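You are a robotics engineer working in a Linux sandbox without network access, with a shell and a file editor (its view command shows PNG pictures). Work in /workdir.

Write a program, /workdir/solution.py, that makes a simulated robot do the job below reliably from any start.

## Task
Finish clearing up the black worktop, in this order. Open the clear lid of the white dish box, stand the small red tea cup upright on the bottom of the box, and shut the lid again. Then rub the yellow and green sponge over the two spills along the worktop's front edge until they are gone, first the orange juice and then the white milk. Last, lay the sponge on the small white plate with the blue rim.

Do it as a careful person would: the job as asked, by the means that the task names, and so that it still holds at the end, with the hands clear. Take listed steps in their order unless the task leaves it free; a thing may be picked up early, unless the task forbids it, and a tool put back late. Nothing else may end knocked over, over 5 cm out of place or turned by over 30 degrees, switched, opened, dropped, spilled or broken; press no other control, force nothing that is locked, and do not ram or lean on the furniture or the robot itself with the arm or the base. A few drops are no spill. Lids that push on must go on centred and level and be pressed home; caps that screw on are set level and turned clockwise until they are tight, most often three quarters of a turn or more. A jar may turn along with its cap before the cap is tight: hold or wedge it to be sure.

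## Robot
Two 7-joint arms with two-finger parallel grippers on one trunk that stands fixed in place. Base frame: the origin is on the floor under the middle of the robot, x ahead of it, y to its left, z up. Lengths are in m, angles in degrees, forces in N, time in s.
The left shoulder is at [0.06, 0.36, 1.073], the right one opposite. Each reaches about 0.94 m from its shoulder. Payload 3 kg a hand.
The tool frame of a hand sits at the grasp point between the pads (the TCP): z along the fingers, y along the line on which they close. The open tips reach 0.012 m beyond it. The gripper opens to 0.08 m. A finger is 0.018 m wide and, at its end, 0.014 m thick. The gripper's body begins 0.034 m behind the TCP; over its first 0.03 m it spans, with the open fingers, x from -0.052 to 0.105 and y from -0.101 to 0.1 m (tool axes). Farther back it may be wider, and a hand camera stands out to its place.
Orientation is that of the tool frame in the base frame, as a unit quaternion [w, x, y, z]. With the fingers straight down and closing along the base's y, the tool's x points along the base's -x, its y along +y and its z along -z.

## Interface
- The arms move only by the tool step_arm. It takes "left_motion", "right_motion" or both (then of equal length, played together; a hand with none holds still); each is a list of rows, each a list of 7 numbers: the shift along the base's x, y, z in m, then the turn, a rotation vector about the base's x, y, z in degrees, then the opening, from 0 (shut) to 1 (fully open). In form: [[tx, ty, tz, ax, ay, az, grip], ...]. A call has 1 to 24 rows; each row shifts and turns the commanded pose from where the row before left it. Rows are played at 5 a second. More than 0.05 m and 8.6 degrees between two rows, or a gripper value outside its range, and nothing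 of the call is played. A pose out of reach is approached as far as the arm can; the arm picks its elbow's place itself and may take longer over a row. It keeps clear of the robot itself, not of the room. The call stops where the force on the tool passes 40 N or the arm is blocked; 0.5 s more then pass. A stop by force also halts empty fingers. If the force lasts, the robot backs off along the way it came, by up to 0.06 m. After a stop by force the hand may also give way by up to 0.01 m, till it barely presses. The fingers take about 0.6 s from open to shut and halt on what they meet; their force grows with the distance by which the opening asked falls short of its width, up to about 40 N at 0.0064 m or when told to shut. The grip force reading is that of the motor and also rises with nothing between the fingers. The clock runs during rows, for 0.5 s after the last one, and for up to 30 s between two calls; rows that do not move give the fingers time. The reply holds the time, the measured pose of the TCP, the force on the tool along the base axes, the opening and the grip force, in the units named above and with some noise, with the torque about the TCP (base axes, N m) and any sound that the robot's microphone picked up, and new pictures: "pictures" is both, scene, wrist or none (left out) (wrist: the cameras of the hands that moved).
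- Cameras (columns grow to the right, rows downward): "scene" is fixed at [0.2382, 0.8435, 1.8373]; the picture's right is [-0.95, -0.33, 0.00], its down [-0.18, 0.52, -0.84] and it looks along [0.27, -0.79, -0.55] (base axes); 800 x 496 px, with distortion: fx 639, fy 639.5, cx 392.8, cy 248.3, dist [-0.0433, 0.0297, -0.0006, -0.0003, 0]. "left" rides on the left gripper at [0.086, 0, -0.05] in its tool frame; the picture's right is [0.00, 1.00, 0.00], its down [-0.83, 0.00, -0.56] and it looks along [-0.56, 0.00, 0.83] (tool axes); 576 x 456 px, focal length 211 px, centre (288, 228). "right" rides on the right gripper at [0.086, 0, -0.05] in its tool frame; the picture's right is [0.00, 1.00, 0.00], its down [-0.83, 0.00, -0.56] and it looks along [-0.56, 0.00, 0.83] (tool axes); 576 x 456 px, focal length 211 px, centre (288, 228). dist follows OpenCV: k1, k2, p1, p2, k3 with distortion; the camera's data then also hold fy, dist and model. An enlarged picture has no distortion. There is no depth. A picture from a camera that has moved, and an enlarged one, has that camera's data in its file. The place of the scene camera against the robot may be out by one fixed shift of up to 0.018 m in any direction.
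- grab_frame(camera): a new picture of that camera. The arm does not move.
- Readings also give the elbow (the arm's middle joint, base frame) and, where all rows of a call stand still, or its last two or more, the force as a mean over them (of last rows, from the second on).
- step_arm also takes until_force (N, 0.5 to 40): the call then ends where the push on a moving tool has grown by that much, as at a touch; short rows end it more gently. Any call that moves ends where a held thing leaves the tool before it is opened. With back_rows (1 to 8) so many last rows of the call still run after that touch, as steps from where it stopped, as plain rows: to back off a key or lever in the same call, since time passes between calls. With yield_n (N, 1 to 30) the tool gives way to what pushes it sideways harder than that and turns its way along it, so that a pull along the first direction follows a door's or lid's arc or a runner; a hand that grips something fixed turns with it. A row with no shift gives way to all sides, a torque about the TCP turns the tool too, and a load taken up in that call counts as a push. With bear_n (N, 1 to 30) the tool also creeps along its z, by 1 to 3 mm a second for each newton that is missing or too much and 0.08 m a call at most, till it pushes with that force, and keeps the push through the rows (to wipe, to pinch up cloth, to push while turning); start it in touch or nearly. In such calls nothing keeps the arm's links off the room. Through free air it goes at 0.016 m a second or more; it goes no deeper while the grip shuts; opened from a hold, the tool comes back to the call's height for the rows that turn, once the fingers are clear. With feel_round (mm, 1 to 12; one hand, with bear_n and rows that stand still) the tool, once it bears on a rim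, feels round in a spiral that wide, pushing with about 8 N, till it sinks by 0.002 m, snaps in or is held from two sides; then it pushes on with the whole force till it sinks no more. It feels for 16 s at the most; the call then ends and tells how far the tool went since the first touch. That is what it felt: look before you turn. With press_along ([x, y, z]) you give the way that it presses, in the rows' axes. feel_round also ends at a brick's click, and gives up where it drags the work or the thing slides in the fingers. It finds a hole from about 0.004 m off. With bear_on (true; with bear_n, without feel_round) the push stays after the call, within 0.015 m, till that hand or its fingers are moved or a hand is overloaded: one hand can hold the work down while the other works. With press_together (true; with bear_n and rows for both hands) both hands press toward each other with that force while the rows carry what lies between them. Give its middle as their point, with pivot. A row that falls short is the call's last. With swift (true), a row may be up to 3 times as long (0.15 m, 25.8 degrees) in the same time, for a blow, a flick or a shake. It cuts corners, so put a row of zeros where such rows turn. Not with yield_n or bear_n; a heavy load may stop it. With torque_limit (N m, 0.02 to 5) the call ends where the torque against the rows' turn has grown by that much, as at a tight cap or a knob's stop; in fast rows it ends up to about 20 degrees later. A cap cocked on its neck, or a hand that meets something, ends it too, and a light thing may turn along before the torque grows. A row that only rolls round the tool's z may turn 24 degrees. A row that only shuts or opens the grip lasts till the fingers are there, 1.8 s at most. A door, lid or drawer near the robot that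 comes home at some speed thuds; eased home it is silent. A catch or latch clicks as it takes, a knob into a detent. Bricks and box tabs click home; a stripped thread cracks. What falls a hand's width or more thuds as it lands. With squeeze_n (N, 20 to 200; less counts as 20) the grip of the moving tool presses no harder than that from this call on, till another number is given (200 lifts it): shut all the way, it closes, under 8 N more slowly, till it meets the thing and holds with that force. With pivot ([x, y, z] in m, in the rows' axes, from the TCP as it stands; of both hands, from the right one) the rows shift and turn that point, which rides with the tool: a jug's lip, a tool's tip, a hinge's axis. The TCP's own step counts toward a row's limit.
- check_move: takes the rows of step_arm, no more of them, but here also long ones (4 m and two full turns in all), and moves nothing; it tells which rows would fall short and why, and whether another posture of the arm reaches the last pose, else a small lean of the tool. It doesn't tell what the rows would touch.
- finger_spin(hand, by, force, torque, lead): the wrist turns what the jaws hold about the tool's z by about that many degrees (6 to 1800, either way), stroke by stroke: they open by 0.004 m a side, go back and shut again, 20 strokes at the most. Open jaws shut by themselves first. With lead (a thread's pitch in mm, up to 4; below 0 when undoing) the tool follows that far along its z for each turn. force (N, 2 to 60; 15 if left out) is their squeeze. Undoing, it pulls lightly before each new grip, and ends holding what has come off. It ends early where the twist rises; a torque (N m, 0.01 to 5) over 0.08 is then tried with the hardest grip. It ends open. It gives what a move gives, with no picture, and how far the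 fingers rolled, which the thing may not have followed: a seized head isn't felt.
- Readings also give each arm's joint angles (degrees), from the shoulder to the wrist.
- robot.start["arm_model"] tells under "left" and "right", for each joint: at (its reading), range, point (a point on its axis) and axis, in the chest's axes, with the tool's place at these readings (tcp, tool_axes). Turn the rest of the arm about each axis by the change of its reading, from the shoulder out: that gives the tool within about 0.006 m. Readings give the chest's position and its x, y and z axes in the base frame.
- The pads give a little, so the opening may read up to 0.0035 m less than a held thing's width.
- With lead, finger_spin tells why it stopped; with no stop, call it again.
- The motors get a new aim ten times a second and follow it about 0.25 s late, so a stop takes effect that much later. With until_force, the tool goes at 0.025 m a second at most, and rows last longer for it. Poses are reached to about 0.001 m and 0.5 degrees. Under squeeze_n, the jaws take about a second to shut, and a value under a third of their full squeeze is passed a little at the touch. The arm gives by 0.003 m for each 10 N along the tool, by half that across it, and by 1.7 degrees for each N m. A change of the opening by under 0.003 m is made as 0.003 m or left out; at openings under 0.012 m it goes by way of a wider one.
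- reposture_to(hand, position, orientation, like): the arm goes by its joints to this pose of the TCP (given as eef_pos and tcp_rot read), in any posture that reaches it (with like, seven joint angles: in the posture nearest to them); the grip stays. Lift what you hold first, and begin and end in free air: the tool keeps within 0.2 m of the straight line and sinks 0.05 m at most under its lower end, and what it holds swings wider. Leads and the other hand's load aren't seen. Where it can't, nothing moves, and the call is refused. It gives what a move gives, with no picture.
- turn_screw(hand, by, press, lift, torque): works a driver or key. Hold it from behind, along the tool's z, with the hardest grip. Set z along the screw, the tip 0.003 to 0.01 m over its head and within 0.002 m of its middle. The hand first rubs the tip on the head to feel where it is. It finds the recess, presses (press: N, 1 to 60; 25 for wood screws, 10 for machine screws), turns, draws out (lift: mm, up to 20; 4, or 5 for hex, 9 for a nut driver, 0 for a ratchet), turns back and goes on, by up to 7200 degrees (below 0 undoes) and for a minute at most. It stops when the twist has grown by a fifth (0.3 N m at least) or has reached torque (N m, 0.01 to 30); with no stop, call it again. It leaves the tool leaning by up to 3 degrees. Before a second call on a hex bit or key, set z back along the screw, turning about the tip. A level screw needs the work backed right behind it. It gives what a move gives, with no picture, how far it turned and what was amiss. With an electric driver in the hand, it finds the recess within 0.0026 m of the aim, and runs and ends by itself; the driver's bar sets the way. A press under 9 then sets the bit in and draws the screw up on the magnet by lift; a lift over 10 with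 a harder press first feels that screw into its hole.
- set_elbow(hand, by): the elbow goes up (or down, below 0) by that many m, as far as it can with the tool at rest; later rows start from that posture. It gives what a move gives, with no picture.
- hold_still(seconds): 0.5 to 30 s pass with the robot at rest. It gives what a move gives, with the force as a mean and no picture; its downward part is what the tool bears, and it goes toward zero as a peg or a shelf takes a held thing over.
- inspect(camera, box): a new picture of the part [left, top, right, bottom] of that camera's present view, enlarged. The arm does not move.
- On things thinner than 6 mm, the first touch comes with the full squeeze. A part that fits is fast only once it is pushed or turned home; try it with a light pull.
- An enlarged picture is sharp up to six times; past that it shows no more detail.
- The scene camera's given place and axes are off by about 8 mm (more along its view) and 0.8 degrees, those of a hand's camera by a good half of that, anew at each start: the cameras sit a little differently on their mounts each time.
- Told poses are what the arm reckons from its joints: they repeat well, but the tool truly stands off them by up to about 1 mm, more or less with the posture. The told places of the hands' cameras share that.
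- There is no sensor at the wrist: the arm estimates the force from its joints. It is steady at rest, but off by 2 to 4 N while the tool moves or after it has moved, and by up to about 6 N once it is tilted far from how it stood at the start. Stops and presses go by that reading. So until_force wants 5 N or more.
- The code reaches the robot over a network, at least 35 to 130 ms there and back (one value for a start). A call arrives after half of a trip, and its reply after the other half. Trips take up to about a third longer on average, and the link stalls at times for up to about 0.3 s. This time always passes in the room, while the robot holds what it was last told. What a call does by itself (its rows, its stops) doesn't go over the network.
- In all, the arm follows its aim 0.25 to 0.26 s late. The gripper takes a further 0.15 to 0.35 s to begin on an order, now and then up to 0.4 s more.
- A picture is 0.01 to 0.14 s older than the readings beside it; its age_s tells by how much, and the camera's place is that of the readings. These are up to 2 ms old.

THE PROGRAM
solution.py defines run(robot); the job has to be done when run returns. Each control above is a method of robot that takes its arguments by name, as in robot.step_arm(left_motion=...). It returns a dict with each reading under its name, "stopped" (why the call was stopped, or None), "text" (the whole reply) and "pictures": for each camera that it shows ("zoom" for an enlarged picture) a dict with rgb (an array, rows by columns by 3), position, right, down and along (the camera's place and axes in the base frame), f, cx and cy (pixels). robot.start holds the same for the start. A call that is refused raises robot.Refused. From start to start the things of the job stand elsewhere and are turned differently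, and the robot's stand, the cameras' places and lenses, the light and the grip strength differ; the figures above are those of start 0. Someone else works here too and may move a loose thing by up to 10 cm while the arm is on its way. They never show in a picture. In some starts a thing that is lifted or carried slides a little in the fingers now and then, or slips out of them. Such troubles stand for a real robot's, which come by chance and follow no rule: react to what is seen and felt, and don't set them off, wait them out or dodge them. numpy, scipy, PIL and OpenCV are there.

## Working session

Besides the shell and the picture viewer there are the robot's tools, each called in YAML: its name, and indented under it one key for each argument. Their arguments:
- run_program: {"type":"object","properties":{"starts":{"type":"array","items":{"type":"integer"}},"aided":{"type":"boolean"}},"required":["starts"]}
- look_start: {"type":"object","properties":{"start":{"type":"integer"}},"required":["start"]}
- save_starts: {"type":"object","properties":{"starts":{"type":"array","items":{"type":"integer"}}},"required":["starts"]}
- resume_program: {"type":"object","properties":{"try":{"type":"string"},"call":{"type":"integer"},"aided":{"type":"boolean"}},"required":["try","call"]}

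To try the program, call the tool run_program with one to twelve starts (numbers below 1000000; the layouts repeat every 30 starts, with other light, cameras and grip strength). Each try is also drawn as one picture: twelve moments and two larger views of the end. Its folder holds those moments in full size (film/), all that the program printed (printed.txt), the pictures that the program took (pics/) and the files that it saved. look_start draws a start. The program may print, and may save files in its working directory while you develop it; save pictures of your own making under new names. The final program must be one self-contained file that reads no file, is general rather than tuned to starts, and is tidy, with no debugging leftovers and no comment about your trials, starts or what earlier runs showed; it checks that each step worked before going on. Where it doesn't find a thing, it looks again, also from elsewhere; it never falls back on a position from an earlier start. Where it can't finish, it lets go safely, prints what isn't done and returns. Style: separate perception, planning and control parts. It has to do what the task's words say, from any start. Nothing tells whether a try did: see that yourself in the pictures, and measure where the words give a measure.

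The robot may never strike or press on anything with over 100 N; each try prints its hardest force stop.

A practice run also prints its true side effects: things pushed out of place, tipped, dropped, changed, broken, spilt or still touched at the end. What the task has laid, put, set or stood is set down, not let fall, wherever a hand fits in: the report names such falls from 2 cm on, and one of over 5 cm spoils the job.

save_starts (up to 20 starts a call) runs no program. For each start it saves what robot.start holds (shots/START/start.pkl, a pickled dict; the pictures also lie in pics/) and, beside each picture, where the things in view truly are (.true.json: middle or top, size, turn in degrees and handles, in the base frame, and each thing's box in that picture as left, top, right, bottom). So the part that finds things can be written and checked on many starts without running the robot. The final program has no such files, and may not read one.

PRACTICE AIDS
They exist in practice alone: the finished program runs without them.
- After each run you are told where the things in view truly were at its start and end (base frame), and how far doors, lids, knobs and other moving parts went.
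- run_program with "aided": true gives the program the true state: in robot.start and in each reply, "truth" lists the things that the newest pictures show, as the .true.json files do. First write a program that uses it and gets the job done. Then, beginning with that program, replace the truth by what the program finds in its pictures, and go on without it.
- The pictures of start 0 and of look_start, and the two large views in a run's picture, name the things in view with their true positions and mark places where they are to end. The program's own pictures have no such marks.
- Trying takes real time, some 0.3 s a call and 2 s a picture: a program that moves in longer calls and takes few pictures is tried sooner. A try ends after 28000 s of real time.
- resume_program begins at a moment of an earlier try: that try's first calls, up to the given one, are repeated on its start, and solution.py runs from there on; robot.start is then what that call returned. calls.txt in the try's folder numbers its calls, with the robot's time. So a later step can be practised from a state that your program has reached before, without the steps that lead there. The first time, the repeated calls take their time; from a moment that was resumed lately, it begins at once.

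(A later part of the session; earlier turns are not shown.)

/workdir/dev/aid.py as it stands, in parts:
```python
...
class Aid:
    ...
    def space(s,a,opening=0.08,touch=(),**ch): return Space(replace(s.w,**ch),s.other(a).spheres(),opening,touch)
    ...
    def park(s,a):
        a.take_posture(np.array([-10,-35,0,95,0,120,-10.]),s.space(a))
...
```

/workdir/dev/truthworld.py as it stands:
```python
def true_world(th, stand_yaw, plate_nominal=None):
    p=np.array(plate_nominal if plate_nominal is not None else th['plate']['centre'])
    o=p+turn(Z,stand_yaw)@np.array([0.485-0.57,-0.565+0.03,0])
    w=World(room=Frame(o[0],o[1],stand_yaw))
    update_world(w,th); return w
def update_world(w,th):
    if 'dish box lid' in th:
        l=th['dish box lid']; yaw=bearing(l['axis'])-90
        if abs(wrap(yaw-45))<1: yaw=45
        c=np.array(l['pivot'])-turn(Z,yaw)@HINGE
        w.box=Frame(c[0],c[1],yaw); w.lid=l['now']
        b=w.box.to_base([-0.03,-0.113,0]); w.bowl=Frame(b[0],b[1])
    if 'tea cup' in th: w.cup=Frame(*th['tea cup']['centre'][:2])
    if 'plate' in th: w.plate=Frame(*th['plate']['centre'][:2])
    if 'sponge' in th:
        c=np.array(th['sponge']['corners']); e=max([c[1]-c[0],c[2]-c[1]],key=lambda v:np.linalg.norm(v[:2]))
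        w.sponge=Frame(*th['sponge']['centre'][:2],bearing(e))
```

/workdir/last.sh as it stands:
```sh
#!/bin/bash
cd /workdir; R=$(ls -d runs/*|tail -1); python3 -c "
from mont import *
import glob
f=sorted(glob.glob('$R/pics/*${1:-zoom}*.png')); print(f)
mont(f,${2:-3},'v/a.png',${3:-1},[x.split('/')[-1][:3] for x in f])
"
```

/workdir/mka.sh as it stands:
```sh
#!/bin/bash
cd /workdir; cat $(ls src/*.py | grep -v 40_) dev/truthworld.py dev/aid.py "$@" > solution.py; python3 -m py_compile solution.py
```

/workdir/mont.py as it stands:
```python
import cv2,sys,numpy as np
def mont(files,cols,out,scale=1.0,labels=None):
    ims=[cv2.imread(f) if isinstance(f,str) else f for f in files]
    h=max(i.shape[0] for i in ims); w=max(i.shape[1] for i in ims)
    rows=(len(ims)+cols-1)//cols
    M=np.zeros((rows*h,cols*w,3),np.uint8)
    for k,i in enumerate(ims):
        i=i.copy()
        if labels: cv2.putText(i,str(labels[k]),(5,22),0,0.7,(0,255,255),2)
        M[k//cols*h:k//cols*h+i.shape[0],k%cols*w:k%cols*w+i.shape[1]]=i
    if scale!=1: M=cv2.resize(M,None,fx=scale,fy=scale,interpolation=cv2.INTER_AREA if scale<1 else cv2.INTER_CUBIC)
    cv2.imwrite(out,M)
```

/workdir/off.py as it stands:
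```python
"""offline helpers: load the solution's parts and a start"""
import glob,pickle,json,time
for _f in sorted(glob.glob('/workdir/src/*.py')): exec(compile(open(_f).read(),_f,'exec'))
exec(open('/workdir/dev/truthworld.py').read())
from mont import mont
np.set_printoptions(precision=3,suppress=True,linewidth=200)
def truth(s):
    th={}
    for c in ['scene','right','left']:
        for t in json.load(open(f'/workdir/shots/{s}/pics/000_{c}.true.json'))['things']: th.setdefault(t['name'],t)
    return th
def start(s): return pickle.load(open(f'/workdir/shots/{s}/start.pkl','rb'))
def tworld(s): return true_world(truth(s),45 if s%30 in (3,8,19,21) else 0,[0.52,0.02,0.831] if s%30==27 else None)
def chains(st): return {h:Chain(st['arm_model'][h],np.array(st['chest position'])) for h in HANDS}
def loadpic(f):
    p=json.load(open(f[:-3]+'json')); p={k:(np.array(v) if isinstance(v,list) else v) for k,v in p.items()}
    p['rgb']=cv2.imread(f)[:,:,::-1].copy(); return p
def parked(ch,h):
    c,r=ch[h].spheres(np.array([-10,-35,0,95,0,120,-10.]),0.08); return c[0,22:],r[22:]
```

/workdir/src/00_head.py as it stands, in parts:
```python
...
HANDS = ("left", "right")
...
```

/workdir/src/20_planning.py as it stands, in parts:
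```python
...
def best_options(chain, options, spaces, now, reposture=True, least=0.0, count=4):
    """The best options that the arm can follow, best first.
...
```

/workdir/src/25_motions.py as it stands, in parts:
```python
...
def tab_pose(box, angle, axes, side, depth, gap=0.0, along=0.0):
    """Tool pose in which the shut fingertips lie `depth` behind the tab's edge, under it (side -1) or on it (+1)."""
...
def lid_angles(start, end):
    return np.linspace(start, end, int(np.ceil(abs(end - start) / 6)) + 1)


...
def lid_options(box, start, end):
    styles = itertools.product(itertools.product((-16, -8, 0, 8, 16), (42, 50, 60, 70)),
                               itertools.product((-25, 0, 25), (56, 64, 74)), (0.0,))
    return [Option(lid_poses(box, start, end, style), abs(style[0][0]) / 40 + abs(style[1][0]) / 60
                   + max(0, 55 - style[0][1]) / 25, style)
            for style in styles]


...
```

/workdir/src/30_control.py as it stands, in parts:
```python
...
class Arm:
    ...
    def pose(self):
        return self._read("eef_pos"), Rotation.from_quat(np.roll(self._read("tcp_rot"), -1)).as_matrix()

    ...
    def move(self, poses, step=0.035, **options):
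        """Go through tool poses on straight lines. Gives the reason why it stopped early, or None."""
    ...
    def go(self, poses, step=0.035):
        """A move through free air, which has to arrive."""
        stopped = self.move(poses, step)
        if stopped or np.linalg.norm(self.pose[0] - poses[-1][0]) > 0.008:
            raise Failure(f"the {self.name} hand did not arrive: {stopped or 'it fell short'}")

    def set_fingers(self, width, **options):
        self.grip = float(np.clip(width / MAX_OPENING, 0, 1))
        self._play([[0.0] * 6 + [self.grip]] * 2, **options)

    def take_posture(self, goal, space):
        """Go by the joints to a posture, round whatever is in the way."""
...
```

resume_program:
  try: "012_start10"
  call: 87
  aided: true

```text
start 10: the program crashed; ended at 185 s after 26 calls; force stops 0; side effects: sponge is still touched; picture: runs/014_start10/film.png
truly, at the start (base frame, m): dish box lid middle [0.787, -0.335, 1.081], turned to -0.0 degrees (shut 0.0, open 80.0); tea cup middle [0.515, -0.28, 0.842], turned -81.0 degrees; dish box top [0.79, -0.335, 0.825], turned -90.0 degrees; sponge middle [0.767, -0.033, 0.836]; plate middle [0.57, -0.03, 0.831], turned -90.0 degrees; cooker hood fan switch middle [0.602, 0.145, 1.559], slid to -0.0 (shut 0.0, open 0.014); cooker hood light switch middle [0.602, 0.185, 1.559], slid to -0.0 (shut 0.0, open 0.014)
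truly, at the end (base frame, m): dish box lid middle [0.794, -0.336, 1.081], turned to -0.0 degrees (shut 0.0, open 80.0); tea cup middle [0.817, -0.247, 0.847], turned -66.0 degrees; dish box top [0.797, -0.336, 0.825], turned -90.0 degrees; sponge middle [0.533, -0.184, 0.924]; plate middle [0.57, -0.03, 0.831], turned -90.0 degrees; dish box middle [0.797, -0.336, 0.904], turned -90.0 degrees; noodle bowl middle [0.767, -0.449, 0.864], turned -90.0 degrees
truly, parts that move: dish box lid turns from 0 (shut) to 80 (open) degrees: -0 at the start, -0 to -0 on the way, -0 at the end; cooker hood fan switch slides from 0 (shut) to 14 (open) mm: -0 at the start, -0 to -0 on the way, -0 at the end; cooker hood light switch slides from 0 (shut) to 14 (open) mm: -0 at the start, -0 to -0 on the way, -0 at the end; bowl cupboard door turns from 0 (shut) to 92 (open) degrees: 0 at the start, 0 to 0 on the way, 0 at the end; dish cupboard door turns from 0 (shut) to 88 (open) degrees: 0 at the start, 0 to 0 on the way, 0 at the end
dab 108.0 [ 0.5198 -0.5     0.9502] [-1.7  0.1 -0.6] 0.0371 7.9 [([0.519, -0.501, 0.946], 0.963)]
10 s 108.0 [ 0.5198 -0.5     0.9502] [-1.7  0.1 -0.6] 0.0371 7.9 [([0.519, -0.501, 0.946], 0.963)]
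30 s 108.0 [ 0.5198 -0.5     0.9502] [-1.7  0.1 -0.6] 0.0371 7.9 [([0.519, -0.501, 0.946], 0.963)]
None
[ 0.5715 -0.4389  0.8353] [-2.4  5.2  7.9]
wiped 150.2 [ 0.5192 -0.501   0.9472] [ 0.5  1.2 -0.9] 0.0371 8.2 [([0.519, -0.502, 0.944], 0.961)]
None
[ 0.5707 -0.2103  0.8353] [-0.1  3.6  3.8]
wiped 160.8 [ 0.52   -0.5017  0.9483] [-0.5  2.2 -0.2] 0.0371 8.3 [([0.519, -0.502, 0.945], 0.961)]
20 s 160.8 [ 0.52   -0.5017  0.9483] [-0.5  2.2 -0.2] 0.0371 8.3 [([0.519, -0.502, 0.945], 0.961)]
Traceback (most recent call last):
  File "solution.py", line 736, in run
    a.go([(K(0.53,-0.2,0.93),R),(K(0.56,-0.03,0.92),R)]); look('over plate')
    ~~~~^^^^^^^^^^^^^^^^^^^^^^^^^^^^^^^^^^^^^^^^^^^^^^^^
  File "solution.py", line 619, in go
    raise Failure(f"the {self.name} hand did not arrive: {stopped or 'it fell short'}")
<run_path>.Failure: the right hand did not arrive: it fell short
```

```bash
cd /workdir && ./last.sh zoom 3 1
```

```text
['runs/014_start10/pics/111_zoom.png', 'runs/014_start10/pics/115_zoom.png', 'runs/014_start10/pics/119_zoom.png', 'runs/014_start10/pics/126_zoom.png', 'runs/014_start10/pics/132_zoom.png', 'runs/014_start10/pics/136_zoom.png']
```

View /workdir/v/a.png

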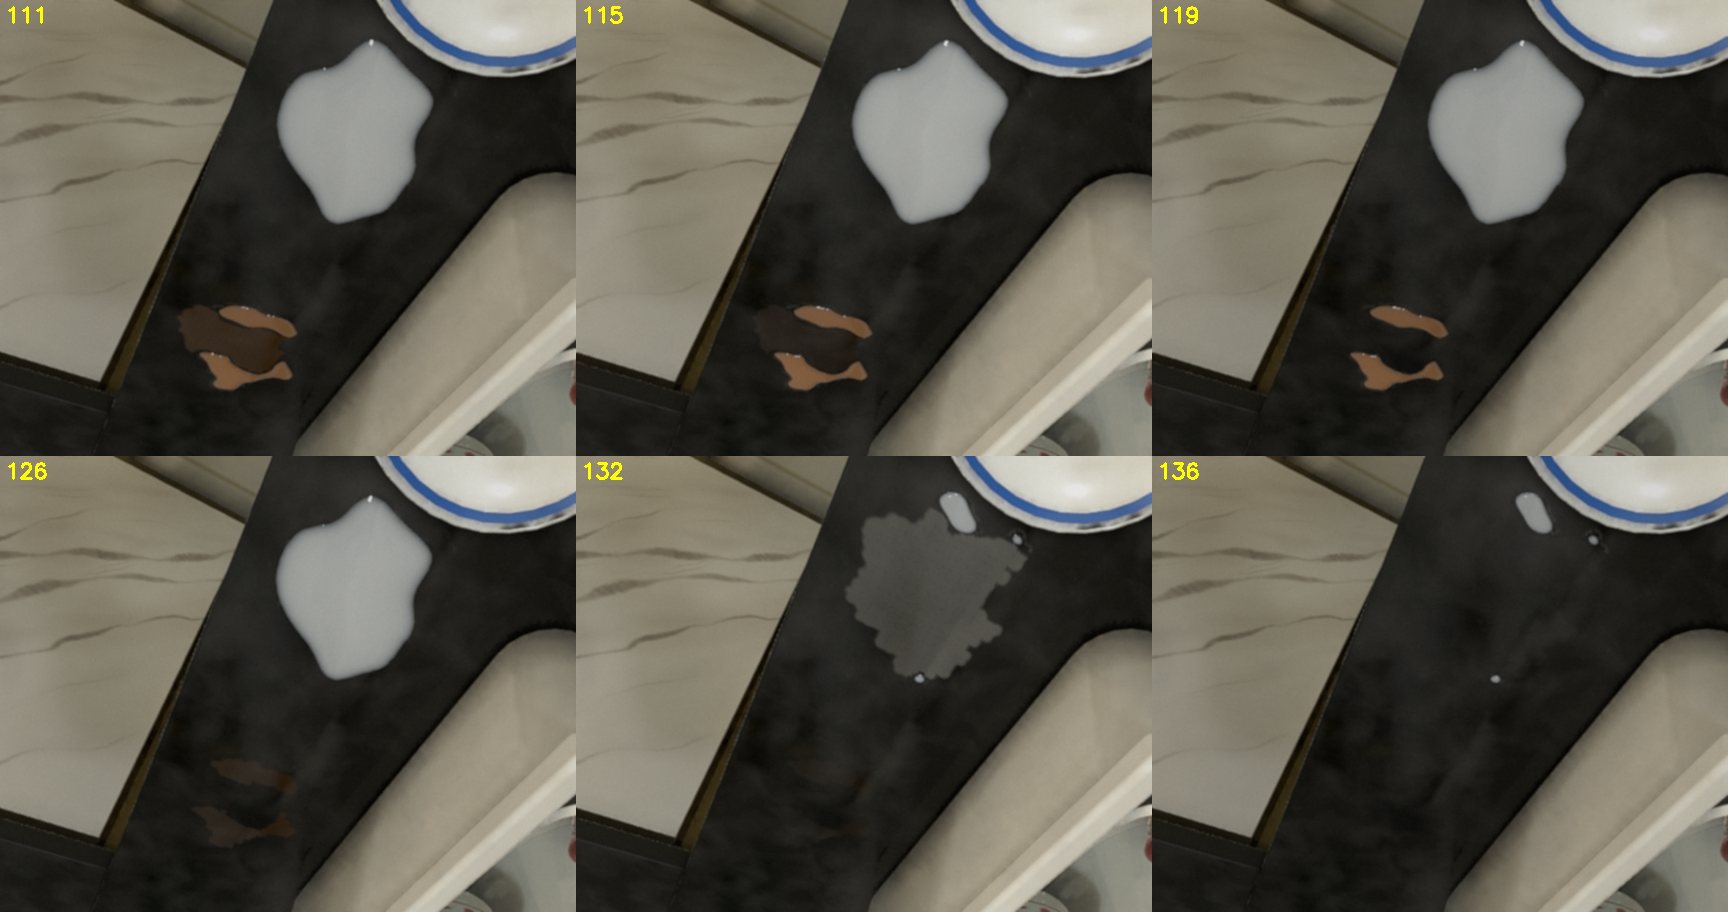

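```bash
cd /workdir && python3 - <<'E'
from off import *
ims=[]
for s in range(30):
    st=start(s)
    for h in HANDS: ims.append(st['pictures'][h]['rgb'][:,:,::-1])
print(st['pictures']['left'].keys(), {k:v for k,v in st['pictures']['left'].items() if k!='rgb'})
print([round(start(s)['pictures']['left']['f'],1) for s in range(30)])
print([round(start(s)['pictures']['right']['f'],1) for s in range(30)])
mont([i[270:456,30:250] for i in ims[:24]],6,'v/a.png',1.4)
E
```

```text
dict_keys(['position', 'right', 'down', 'along', 'f', 'cx', 'cy', 'age_s', 'rgb']) {'position': array([ 0.25 , -0.004,  1.48 ]), 'right': array([ 0.   ,  1.   , -0.002]), 'down': array([0.826, 0.001, 0.563]), 'along': array([ 0.563, -0.002, -0.826]), 'f': 211.2, 'cx': 288.0, 'cy': 228.0, 'age_s': 0.049}
[211.2, 211.2, 211.2, 211.2, 211.2, 211.2, 211.2, 211.2, 211.2, 211.2, 211.2, 211.2, 211.2, 211.2, 211.2, 211.2, 211.2, 211.2, 211.2, 211.2, 211.2, 211.2, 211.2, 211.2, 211.2, 211.2, 211.2, 211.2, 211.2, 211.2]
[211.2, 211.2, 211.2, 211.2, 211.2, 211.2, 211.2, 211.2, 211.2, 211.2, 211.2, 211.2, 211.2, 211.2, 211.2, 211.2, 211.2, 211.2, 211.2, 211.2, 211.2, 211.2, 211.2, 211.2, 211.2, 211.2, 211.2, 211.2, 211.2, 211.2]
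```

View /workdir/v/a.png

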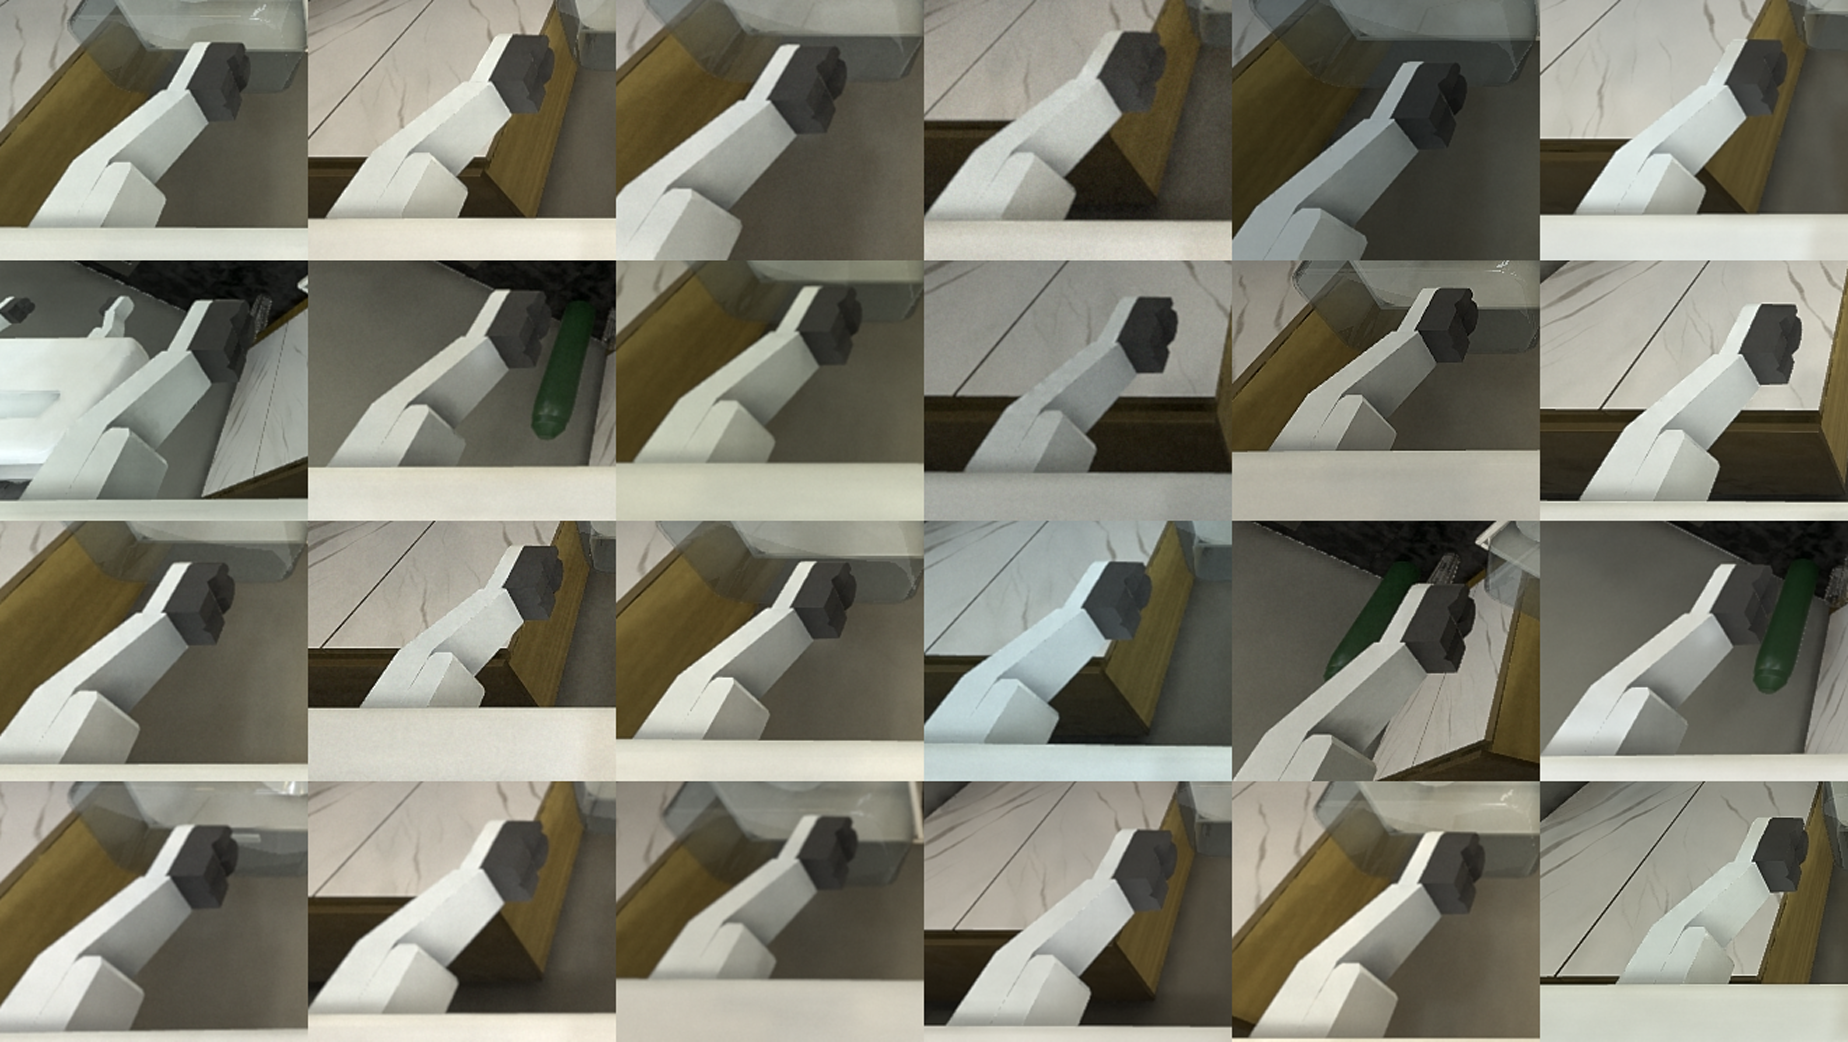

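```bash
cd /workdir && python3 - <<'E'
from off import *
im=start(0)['pictures']['left']['rgb'][:,:,::-1]
a=cv2.resize(im[290:370,140:220],None,fx=10,fy=10,interpolation=cv2.INTER_CUBIC)
b=cv2.resize(im[290:370,356:436],None,fx=10,fy=10,interpolation=cv2.INTER_CUBIC)
for x in (a,b):
    for k in range(0,800,100): cv2.line(x,(k,0),(k,800),(0,255,255),1); cv2.line(x,(0,k),(800,k),(0,255,255),1)
mont([a,b],2,'v/a.png')
p=start(0)['pictures']['left']; st=start(0)
R=Rotation.from_quat(np.roll(st['left_tcp_rot'],-1)).as_matrix()
print(R.T@(p['position']-st['left_eef_pos']),R.T@p['right'],R.T@p['down'],R.T@p['along'])
for s in range(1,6):
  st=start(s); p=st['pictures']['right'];R=Rotation.from_quat(np.roll(st['right_tcp_rot'],-1)).as_matrix()
  print((R.T@(p['position']-st['right_eef_pos'])).round(4).tolist(),(R.T@p['along']).round(4).tolist(), st['right_gripper_width'])
E
```

```text
[ 0.087 -0.    -0.051] [ 0.     1.    -0.001] [-0.826 -0.    -0.564] [-0.564  0.001  0.826]
[0.0866, 0.001, -0.0504] [-0.5624, -0.0006, 0.8269] 0.0799
[0.0867, 0.0003, -0.0499] [-0.5611, -0.0006, 0.8277] 0.08
[0.0864, -0.001, -0.0502] [-0.5622, 0.0015, 0.827] 0.08
[0.0865, 0.0007, -0.0502] [-0.5637, 0.0012, 0.826] 0.08
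[0.0867, -0.0007, -0.0499] [-0.5632, -0.0005, 0.8263] 0.08
```

View /workdir/v/a.png

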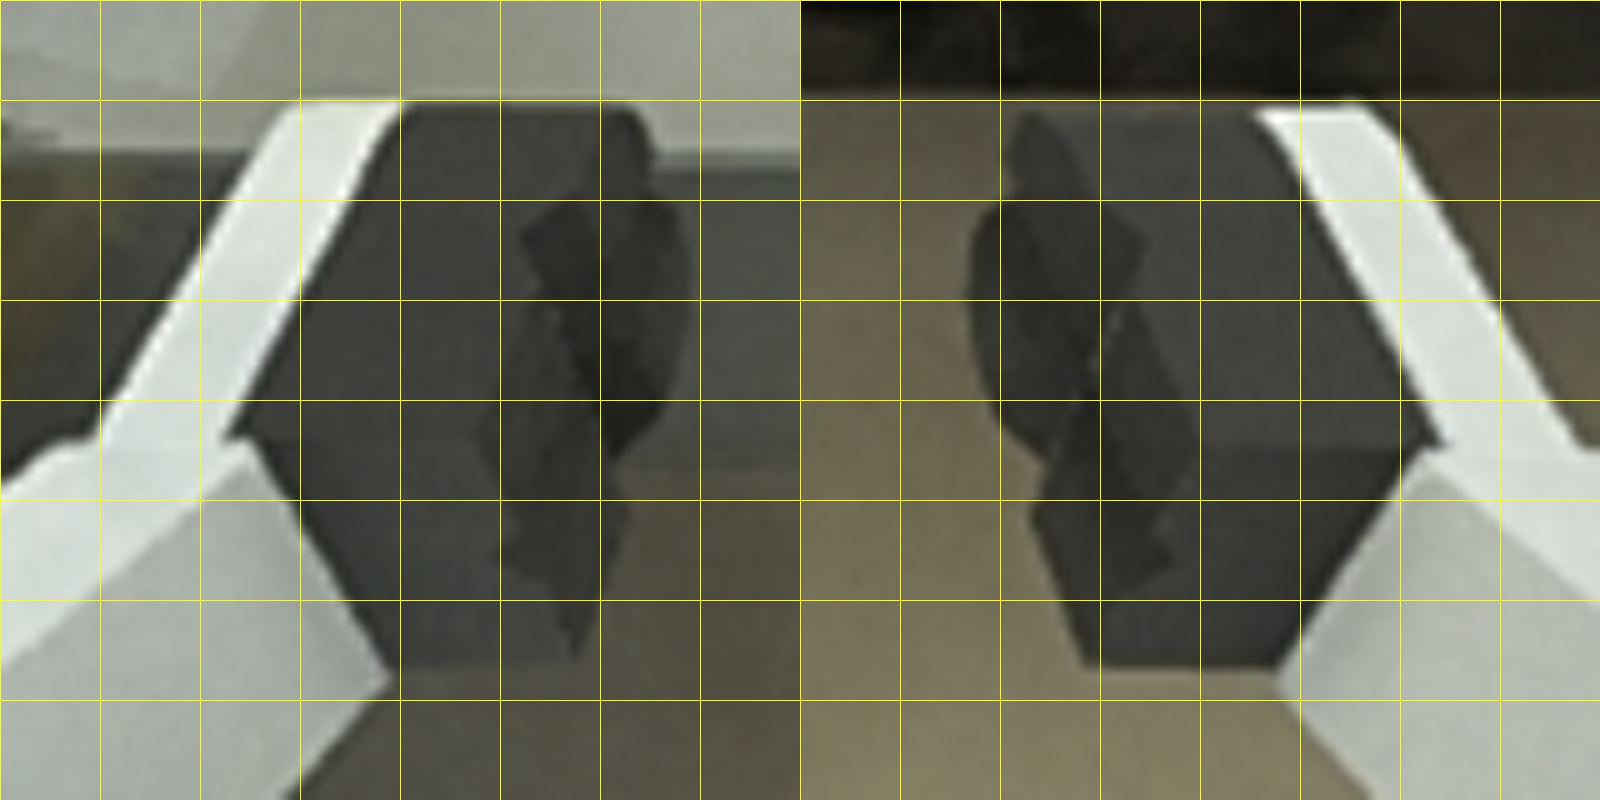

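```bash
cd /workdir && head -20 runs/012_start10/printed.txt | cut -c1-220; cat > dev/e5.py <<'E'
def run(robot):
    s=Aid(robot); s.park(s.idle); a=s.main; w=s.w
    a.set_fingers(0); st=0; end=76
    ang=[st,st]+list(lid_angles(st,end))+[end,end]
    o=best_options(a.chain,lid_options(w.box,st,end),[s.space(a,0,('lid','rim'),lid=x) for x in ang],a.joints,least=-0.003)[0]
    print(o.note); a.take_posture(o.posture,s.space(a,0))
    a.go(o.poses[:2],0.02); box=w.box; R=o.poses[2][1]
    def rep(tag):
        r=robot.grab_frame(camera='right'); s.th.update({t['name']:t for t in r['truth']}); update_world(w,s.th)
        p=r['pictures']['right']; Rt=Rotation.from_quat(np.roll(r['right_tcp_rot'],-1)).as_matrix()
        print(tag,a.pose[0],a.force,'lid',w.lid,'box',round(w.box.x,4),'cam',(Rt.T@(p['position']-r['right_eef_pos'])).round(4),(Rt.T@p['along']).round(4))
    rep('ready')
    for an,d in ((0,0.009),(2,0.009),(4,0.009),(6,0.009),(8,0.009),(8,0.012),(8,0.015),(8,0.018),(8,0.021),(12,0.02),(16,0.02)):
        a.move([tab_pose(box,an,R,-1,d)],0.004); rep((an,d))
    print(list(robot.grab_frame(camera='right').keys()))
E
./mka.sh dev/e5.py
```

```text
lid plan ((0, 42), (25, 74), 0.0) [-10. -10.  21. 154.  39.  -8. -28.] 0.007604302942752838 3.0802406268564804
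ready t 12.4 right [ 0.5697 -0.3355  1.0297] F [-0.3  1.9 -0.4] w 0.0 q [-10. -10.  22. 154.  40.  -8. -29.] lid -0.0 box [ 0.79  -0.335  0.   ]
None
arc t 16.2 right [ 0.6252 -0.3353  1.054 ] F [-0.9 -1.1 -4.2] w 0.0 q [ 10.  -4. -11. 147. -16. -10.  12.] lid 9.7 box [ 0.797 -0.336  0.   ]
None
arc t 18.7 right [ 0.6619 -0.3345  1.1492] F [-1.6  0.7 -3. ] w 0.0 q [ 54. -11. -53. 139. -14.  -5.   2.] lid 28.0 box [ 0.797 -0.336  0.   ]
None
arc t 21.2 right [ 0.7206 -0.3343  1.2249] F [-0.4 -0.6 -3.1] w 0.0 q [ 86. -16. -82. 124.  -7.  -1. -12.] lid 45.7 box [ 0.797 -0.336  0.   ]
None
arc t 23.8 right [ 0.7999 -0.3346  1.2789] F [-2.6  1.3 -1.1] w 0.0 q [ 115.  -28. -105.  104.  -14.    3.  -16.] lid 63.3 box [ 0.797 -0.336  0.   ]
None
arc t 25.7 right [ 0.8609 -0.3341  1.3002] F [-0.9  1.1 -0.3] w 0.0 q [ 129.  -41. -110.   87.  -17.    7.  -22.] lid 75.0 box [ 0.797 -0.336  0.   ]
done t 27.4 right [ 0.8005 -0.3571  1.3161] F [ 0.9  1.2 -0.9] w 0.0 q [110. -37. -96. 101. -16.   5. -22.] lid 75.0 box [ 0.797 -0.336  0.   ]
predicted [111. -36. -97. 101. -12.   5. -25.]
cup plan (np.int64(30), 8) [ 45.  -6. -37. 150.  -1.  27. -21.] 0.010624557018280033 1.5269862279622364
{'name': 'tea cup', 'centre': [0.515, -0.28, 0.842], 'size': [0.06, 0.06, 0.045], 'yaw': -81.0, 'tilt': 0, 'foot_top_z': [0.82, 0.865]}
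at cup t 35.4 right [ 0.5153 -0.2794  0.8514] F [-1.1  0.1  1.9] w 0.0797 q [ 42.  11. -29. 148.  27.  17. -42.] lid 75.0 box [ 0.797 -0.336  0.   ]
gripped t 37.3 right [ 0.5153 -0.2794  0.8512] F [-0.9  0.   1.7] w 0.0509 q [ 42.  11. -29. 148.  27.  17. -42.] lid 75.0 box [ 0.797 -0.336  0.   ]
{'name': 'tea cup', 'centre': [0.515, -0.281, 0.842], 'size': [0.06, 0.06, 0.045], 'yaw': -81.0, 'tilt': 0, 'foot_top_z': [0.82, 0.865]}
None
```

run_program:
  starts: [10]
  aided: true

```text
start 10: the program crashed; ended at 14 s after 8 calls; force stops 0; side effects: none; picture: runs/015_start10/film.png
truly, at the start (base frame, m): dish box lid middle [0.787, -0.335, 1.081], turned to -0.0 degrees (shut 0.0, open 80.0); tea cup middle [0.515, -0.28, 0.842], turned -81.0 degrees; dish box top [0.79, -0.335, 0.825], turned -90.0 degrees; sponge middle [0.767, -0.033, 0.836]; plate middle [0.57, -0.03, 0.831], turned -90.0 degrees; cooker hood fan switch middle [0.602, 0.145, 1.559], slid to -0.0 (shut 0.0, open 0.014); cooker hood light switch middle [0.602, 0.185, 1.559], slid to -0.0 (shut 0.0, open 0.014)
truly, at the end (base frame, m): dish box lid middle [0.787, -0.335, 1.081], turned to -0.0 degrees (shut 0.0, open 80.0); tea cup middle [0.515, -0.28, 0.842], turned -81.0 degrees; dish box top [0.79, -0.335, 0.825], turned -90.0 degrees; sponge middle [0.767, -0.033, 0.836]; plate middle [0.57, -0.03, 0.831], turned -90.0 degrees; dish box middle [0.79, -0.335, 0.904], turned -90.0 degrees; noodle bowl middle [0.76, -0.448, 0.864], turned -90.0 degrees; cooker hood light switch middle [0.602, 0.185, 1.559], slid to -0.0 (shut 0.0, open 0.014); cooker hood fan switch middle [0.602, 0.145, 1.559], slid to -0.0 (shut 0.0, open 0.014)
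truly, parts that move: dish box lid turns from 0 (shut) to 80 (open) degrees: -0 at the start, -0 to -0 on the way, -0 at the end; cooker hood fan switch slides from 0 (shut) to 14 (open) mm: -0 at the start, -0 to -0 on the way, -0 at the end; cooker hood light switch slides from 0 (shut) to 14 (open) mm: -0 at the start, -0 to -0 on the way, -0 at the end
((0, 42), (25, 74), 0.0)
Traceback (most recent call last):
  File "solution.py", line 726, in run
    rep('ready')
    ~~~^^^^^^^^^
  File "solution.py", line 724, in rep
    p=r['pictures']['right']; Rt=Rotation.from_quat(np.roll(r['right_tcp_rot'],-1)).as_matrix()
                                                            ~^^^^^^^^^^^^^^^^^
KeyError: 'right_tcp_rot'
```

```bash
cd /workdir && sed -i "s/p=r\['pictures'\]\['right'\]; Rt=.*/p=r['pictures']['right']; Rt=a.pose[1]/; s/p\['position'\]-r\['right_eef_pos'\]/p['position']-a.pose[0]/" dev/e5.py && ./mka.sh dev/e5.py
```

```text
(no output)
```

run_program:
  starts: [10]
  aided: true

```text
start 10: the program ran to its end; ended at 31 s after 31 calls; force stops 0; side effects: dish box lid is still touched; picture: runs/016_start10/film.png
truly, at the start (base frame, m): dish box lid middle [0.787, -0.335, 1.081], turned to -0.0 degrees (shut 0.0, open 80.0); tea cup middle [0.515, -0.28, 0.842], turned -81.0 degrees; dish box top [0.79, -0.335, 0.825], turned -90.0 degrees; sponge middle [0.767, -0.033, 0.836]; plate middle [0.57, -0.03, 0.831], turned -90.0 degrees; cooker hood fan switch middle [0.602, 0.145, 1.559], slid to -0.0 (shut 0.0, open 0.014); cooker hood light switch middle [0.602, 0.185, 1.559], slid to -0.0 (shut 0.0, open 0.014)
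truly, at the end (base frame, m): dish box lid middle [0.818, -0.335, 1.118], turned to 14.8 degrees (shut 0.0, open 80.0); tea cup middle [0.515, -0.28, 0.842], turned -81.0 degrees; dish box top [0.792, -0.335, 0.825], turned -90.0 degrees; sponge middle [0.767, -0.033, 0.836]; plate middle [0.57, -0.03, 0.831], turned -90.0 degrees; dish box middle [0.792, -0.335, 0.904], turned -90.0 degrees; noodle bowl middle [0.762, -0.448, 0.864], turned -90.0 degrees; cooker hood light switch middle [0.602, 0.185, 1.559], slid to -0.0 (shut 0.0, open 0.014); cooker hood fan switch middle [0.602, 0.145, 1.559], slid to -0.0 (shut 0.0, open 0.014); dish cupboard door middle [0.806, -0.735, 1.106], turned to 0.0 degrees (shut 0.0, open 88.0)
truly, parts that move: dish box lid turns from 0 (shut) to 80 (open) degrees: -0 at the start, -0 to 14.8 on the way, 14.8 at the end; cooker hood fan switch slides from 0 (shut) to 14 (open) mm: -0 at the start, -0 to -0 on the way, -0 at the end; cooker hood light switch slides from 0 (shut) to 14 (open) mm: -0 at the start, -0 to -0 on the way, -0 at the end; dish cupboard door turns from 0 (shut) to 88 (open) degrees: 0 at the start, 0 to 0 on the way, 0 at the end
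((0, 42), (25, 74), 0.0)
ready [ 0.609  -0.3354  0.9847] [-1.1  0.   0.1] lid -0.0 box 0.79 cam [ 0.0858 -0.0002 -0.0491] [-5.613e-01 -7.000e-04  8.276e-01]
(0, 0.009) [ 0.609  -0.335   0.9965] [-0.5 -0.6 -2.4] lid -0.0 box 0.79 cam [ 0.0856  0.0002 -0.0495] [-0.5608 -0.0015  0.8279]
(2, 0.009) [ 0.6091 -0.3351  1.009 ] [-2.4  0.5 -2.1] lid 1.1 box 0.79 cam [ 0.0858 -0.0003 -0.0496] [-0.5615 -0.001   0.8275]
(4, 0.009) [ 0.6089 -0.3358  1.0195] [-4.   0.1 -3.6] lid 2.8 box 0.79 cam [ 0.086   0.0001 -0.0493] [-5.626e-01  4.000e-04  8.267e-01]
(6, 0.009) [ 0.6105 -0.3363  1.0313] [-0.4  0.  -3.6] lid 4.9 box 0.79 cam [ 0.0861 -0.     -0.0494] [-5.604e-01 -1.000e-04  8.282e-01]
(8, 0.009) [ 0.612  -0.3364  1.0419] [-2.9  0.5 -4. ] lid 6.8 box 0.79 cam [ 0.086  -0.     -0.0498] [-5.626e-01  1.000e-04  8.267e-01]
(8, 0.012) [ 0.6141 -0.3356  1.0403] [-2.7  0.2 -1.6] lid 6.8 box 0.791 cam [ 0.0859  0.     -0.0493] [-5.617e-01 -3.000e-04  8.274e-01]
(8, 0.015) [ 0.6177 -0.3362  1.0364] [-2.1  0.8  0. ] lid 6.7 box 0.792 cam [ 0.0857  0.0001 -0.05  ] [-0.5618  0.0019  0.8272]
(8, 0.018) [ 0.6202 -0.3356  1.0335] [-1.9  1.6 -0.7] lid 6.6 box 0.792 cam [ 0.0859  0.     -0.0498] [-5.616e-01 -2.000e-04  8.275e-01]
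(8, 0.021) [ 0.6222 -0.3362  1.0309] [-0.8  0.6  0.7] lid 6.6 box 0.792 cam [ 0.0858  0.     -0.0491] [-5.613e-01 -5.000e-04  8.277e-01]
(12, 0.02) [ 0.6255 -0.3357  1.0555] [-2.4  0.2 -3.3] lid 10.7 box 0.792 cam [ 0.086   0.0001 -0.0495] [-0.5629 -0.0015  0.8265]
(16, 0.02) [ 0.632  -0.3355  1.0777] [-4.7  0.5 -2.7] lid 14.8 box 0.792 cam [ 0.0858 -0.     -0.0496] [-5.628e-01 -7.000e-04  8.266e-01]
['stopped', 'text', 'taken', 'truth', 'pictures']
```

```bash
cd /workdir && cat runs/016_start10/printed.txt; python3 -c "
from mont import *
import glob
f=sorted(glob.glob('runs/016_start10/pics/0*_right.png'))[1:]; print(f)
mont([f[i] for i in (0,1,3,5,7,9)],3,'v/a.png',1)
"
```

```text
((0, 42), (25, 74), 0.0)
ready [ 0.609  -0.3354  0.9847] [-1.1  0.   0.1] lid -0.0 box 0.79 cam [ 0.0858 -0.0002 -0.0491] [-5.613e-01 -7.000e-04  8.276e-01]
(0, 0.009) [ 0.609  -0.335   0.9965] [-0.5 -0.6 -2.4] lid -0.0 box 0.79 cam [ 0.0856  0.0002 -0.0495] [-0.5608 -0.0015  0.8279]
(2, 0.009) [ 0.6091 -0.3351  1.009 ] [-2.4  0.5 -2.1] lid 1.1 box 0.79 cam [ 0.0858 -0.0003 -0.0496] [-0.5615 -0.001   0.8275]
(4, 0.009) [ 0.6089 -0.3358  1.0195] [-4.   0.1 -3.6] lid 2.8 box 0.79 cam [ 0.086   0.0001 -0.0493] [-5.626e-01  4.000e-04  8.267e-01]
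(6, 0.009) [ 0.6105 -0.3363  1.0313] [-0.4  0.  -3.6] lid 4.9 box 0.79 cam [ 0.0861 -0.     -0.0494] [-5.604e-01 -1.000e-04  8.282e-01]
(8, 0.009) [ 0.612  -0.3364  1.0419] [-2.9  0.5 -4. ] lid 6.8 box 0.79 cam [ 0.086  -0.     -0.0498] [-5.626e-01  1.000e-04  8.267e-01]
(8, 0.012) [ 0.6141 -0.3356  1.0403] [-2.7  0.2 -1.6] lid 6.8 box 0.791 cam [ 0.0859  0.     -0.0493] [-5.617e-01 -3.000e-04  8.274e-01]
(8, 0.015) [ 0.6177 -0.3362  1.0364] [-2.1  0.8  0. ] lid 6.7 box 0.792 cam [ 0.0857  0.0001 -0.05  ] [-0.5618  0.0019  0.8272]
(8, 0.018) [ 0.6202 -0.3356  1.0335] [-1.9  1.6 -0.7] lid 6.6 box 0.792 cam [ 0.0859  0.     -0.0498] [-5.616e-01 -2.000e-04  8.275e-01]
(8, 0.021) [ 0.6222 -0.3362  1.0309] [-0.8  0.6  0.7] lid 6.6 box 0.792 cam [ 0.0858  0.     -0.0491] [-5.613e-01 -5.000e-04  8.277e-01]
(12, 0.02) [ 0.6255 -0.3357  1.0555] [-2.4  0.2 -3.3] lid 10.7 box 0.792 cam [ 0.086   0.0001 -0.0495] [-0.5629 -0.0015  0.8265]
(16, 0.02) [ 0.632  -0.3355  1.0777] [-4.7  0.5 -2.7] lid 14.8 box 0.792 cam [ 0.0858 -0.     -0.0496] [-5.628e-01 -7.000e-04  8.266e-01]
['stopped', 'text', 'taken', 'truth', 'pictures']
['runs/016_start10/pics/010_right.png', 'runs/016_start10/pics/013_right.png', 'runs/016_start10/pics/015_right.png', 'runs/016_start10/pics/017_right.png', 'runs/016_start10/pics/019_right.png', 'runs/016_start10/pics/022_right.png', 'runs/016_start10/pics/024_right.png', 'runs/016_start10/pics/026_right.png', 'runs/016_start10/pics/028_right.png', 'runs/016_start10/pics/030_right.png', 'runs/016_start10/pics/033_right.png', 'runs/016_start10/pics/035_right.png', 'runs/016_start10/pics/036_right.png']
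```

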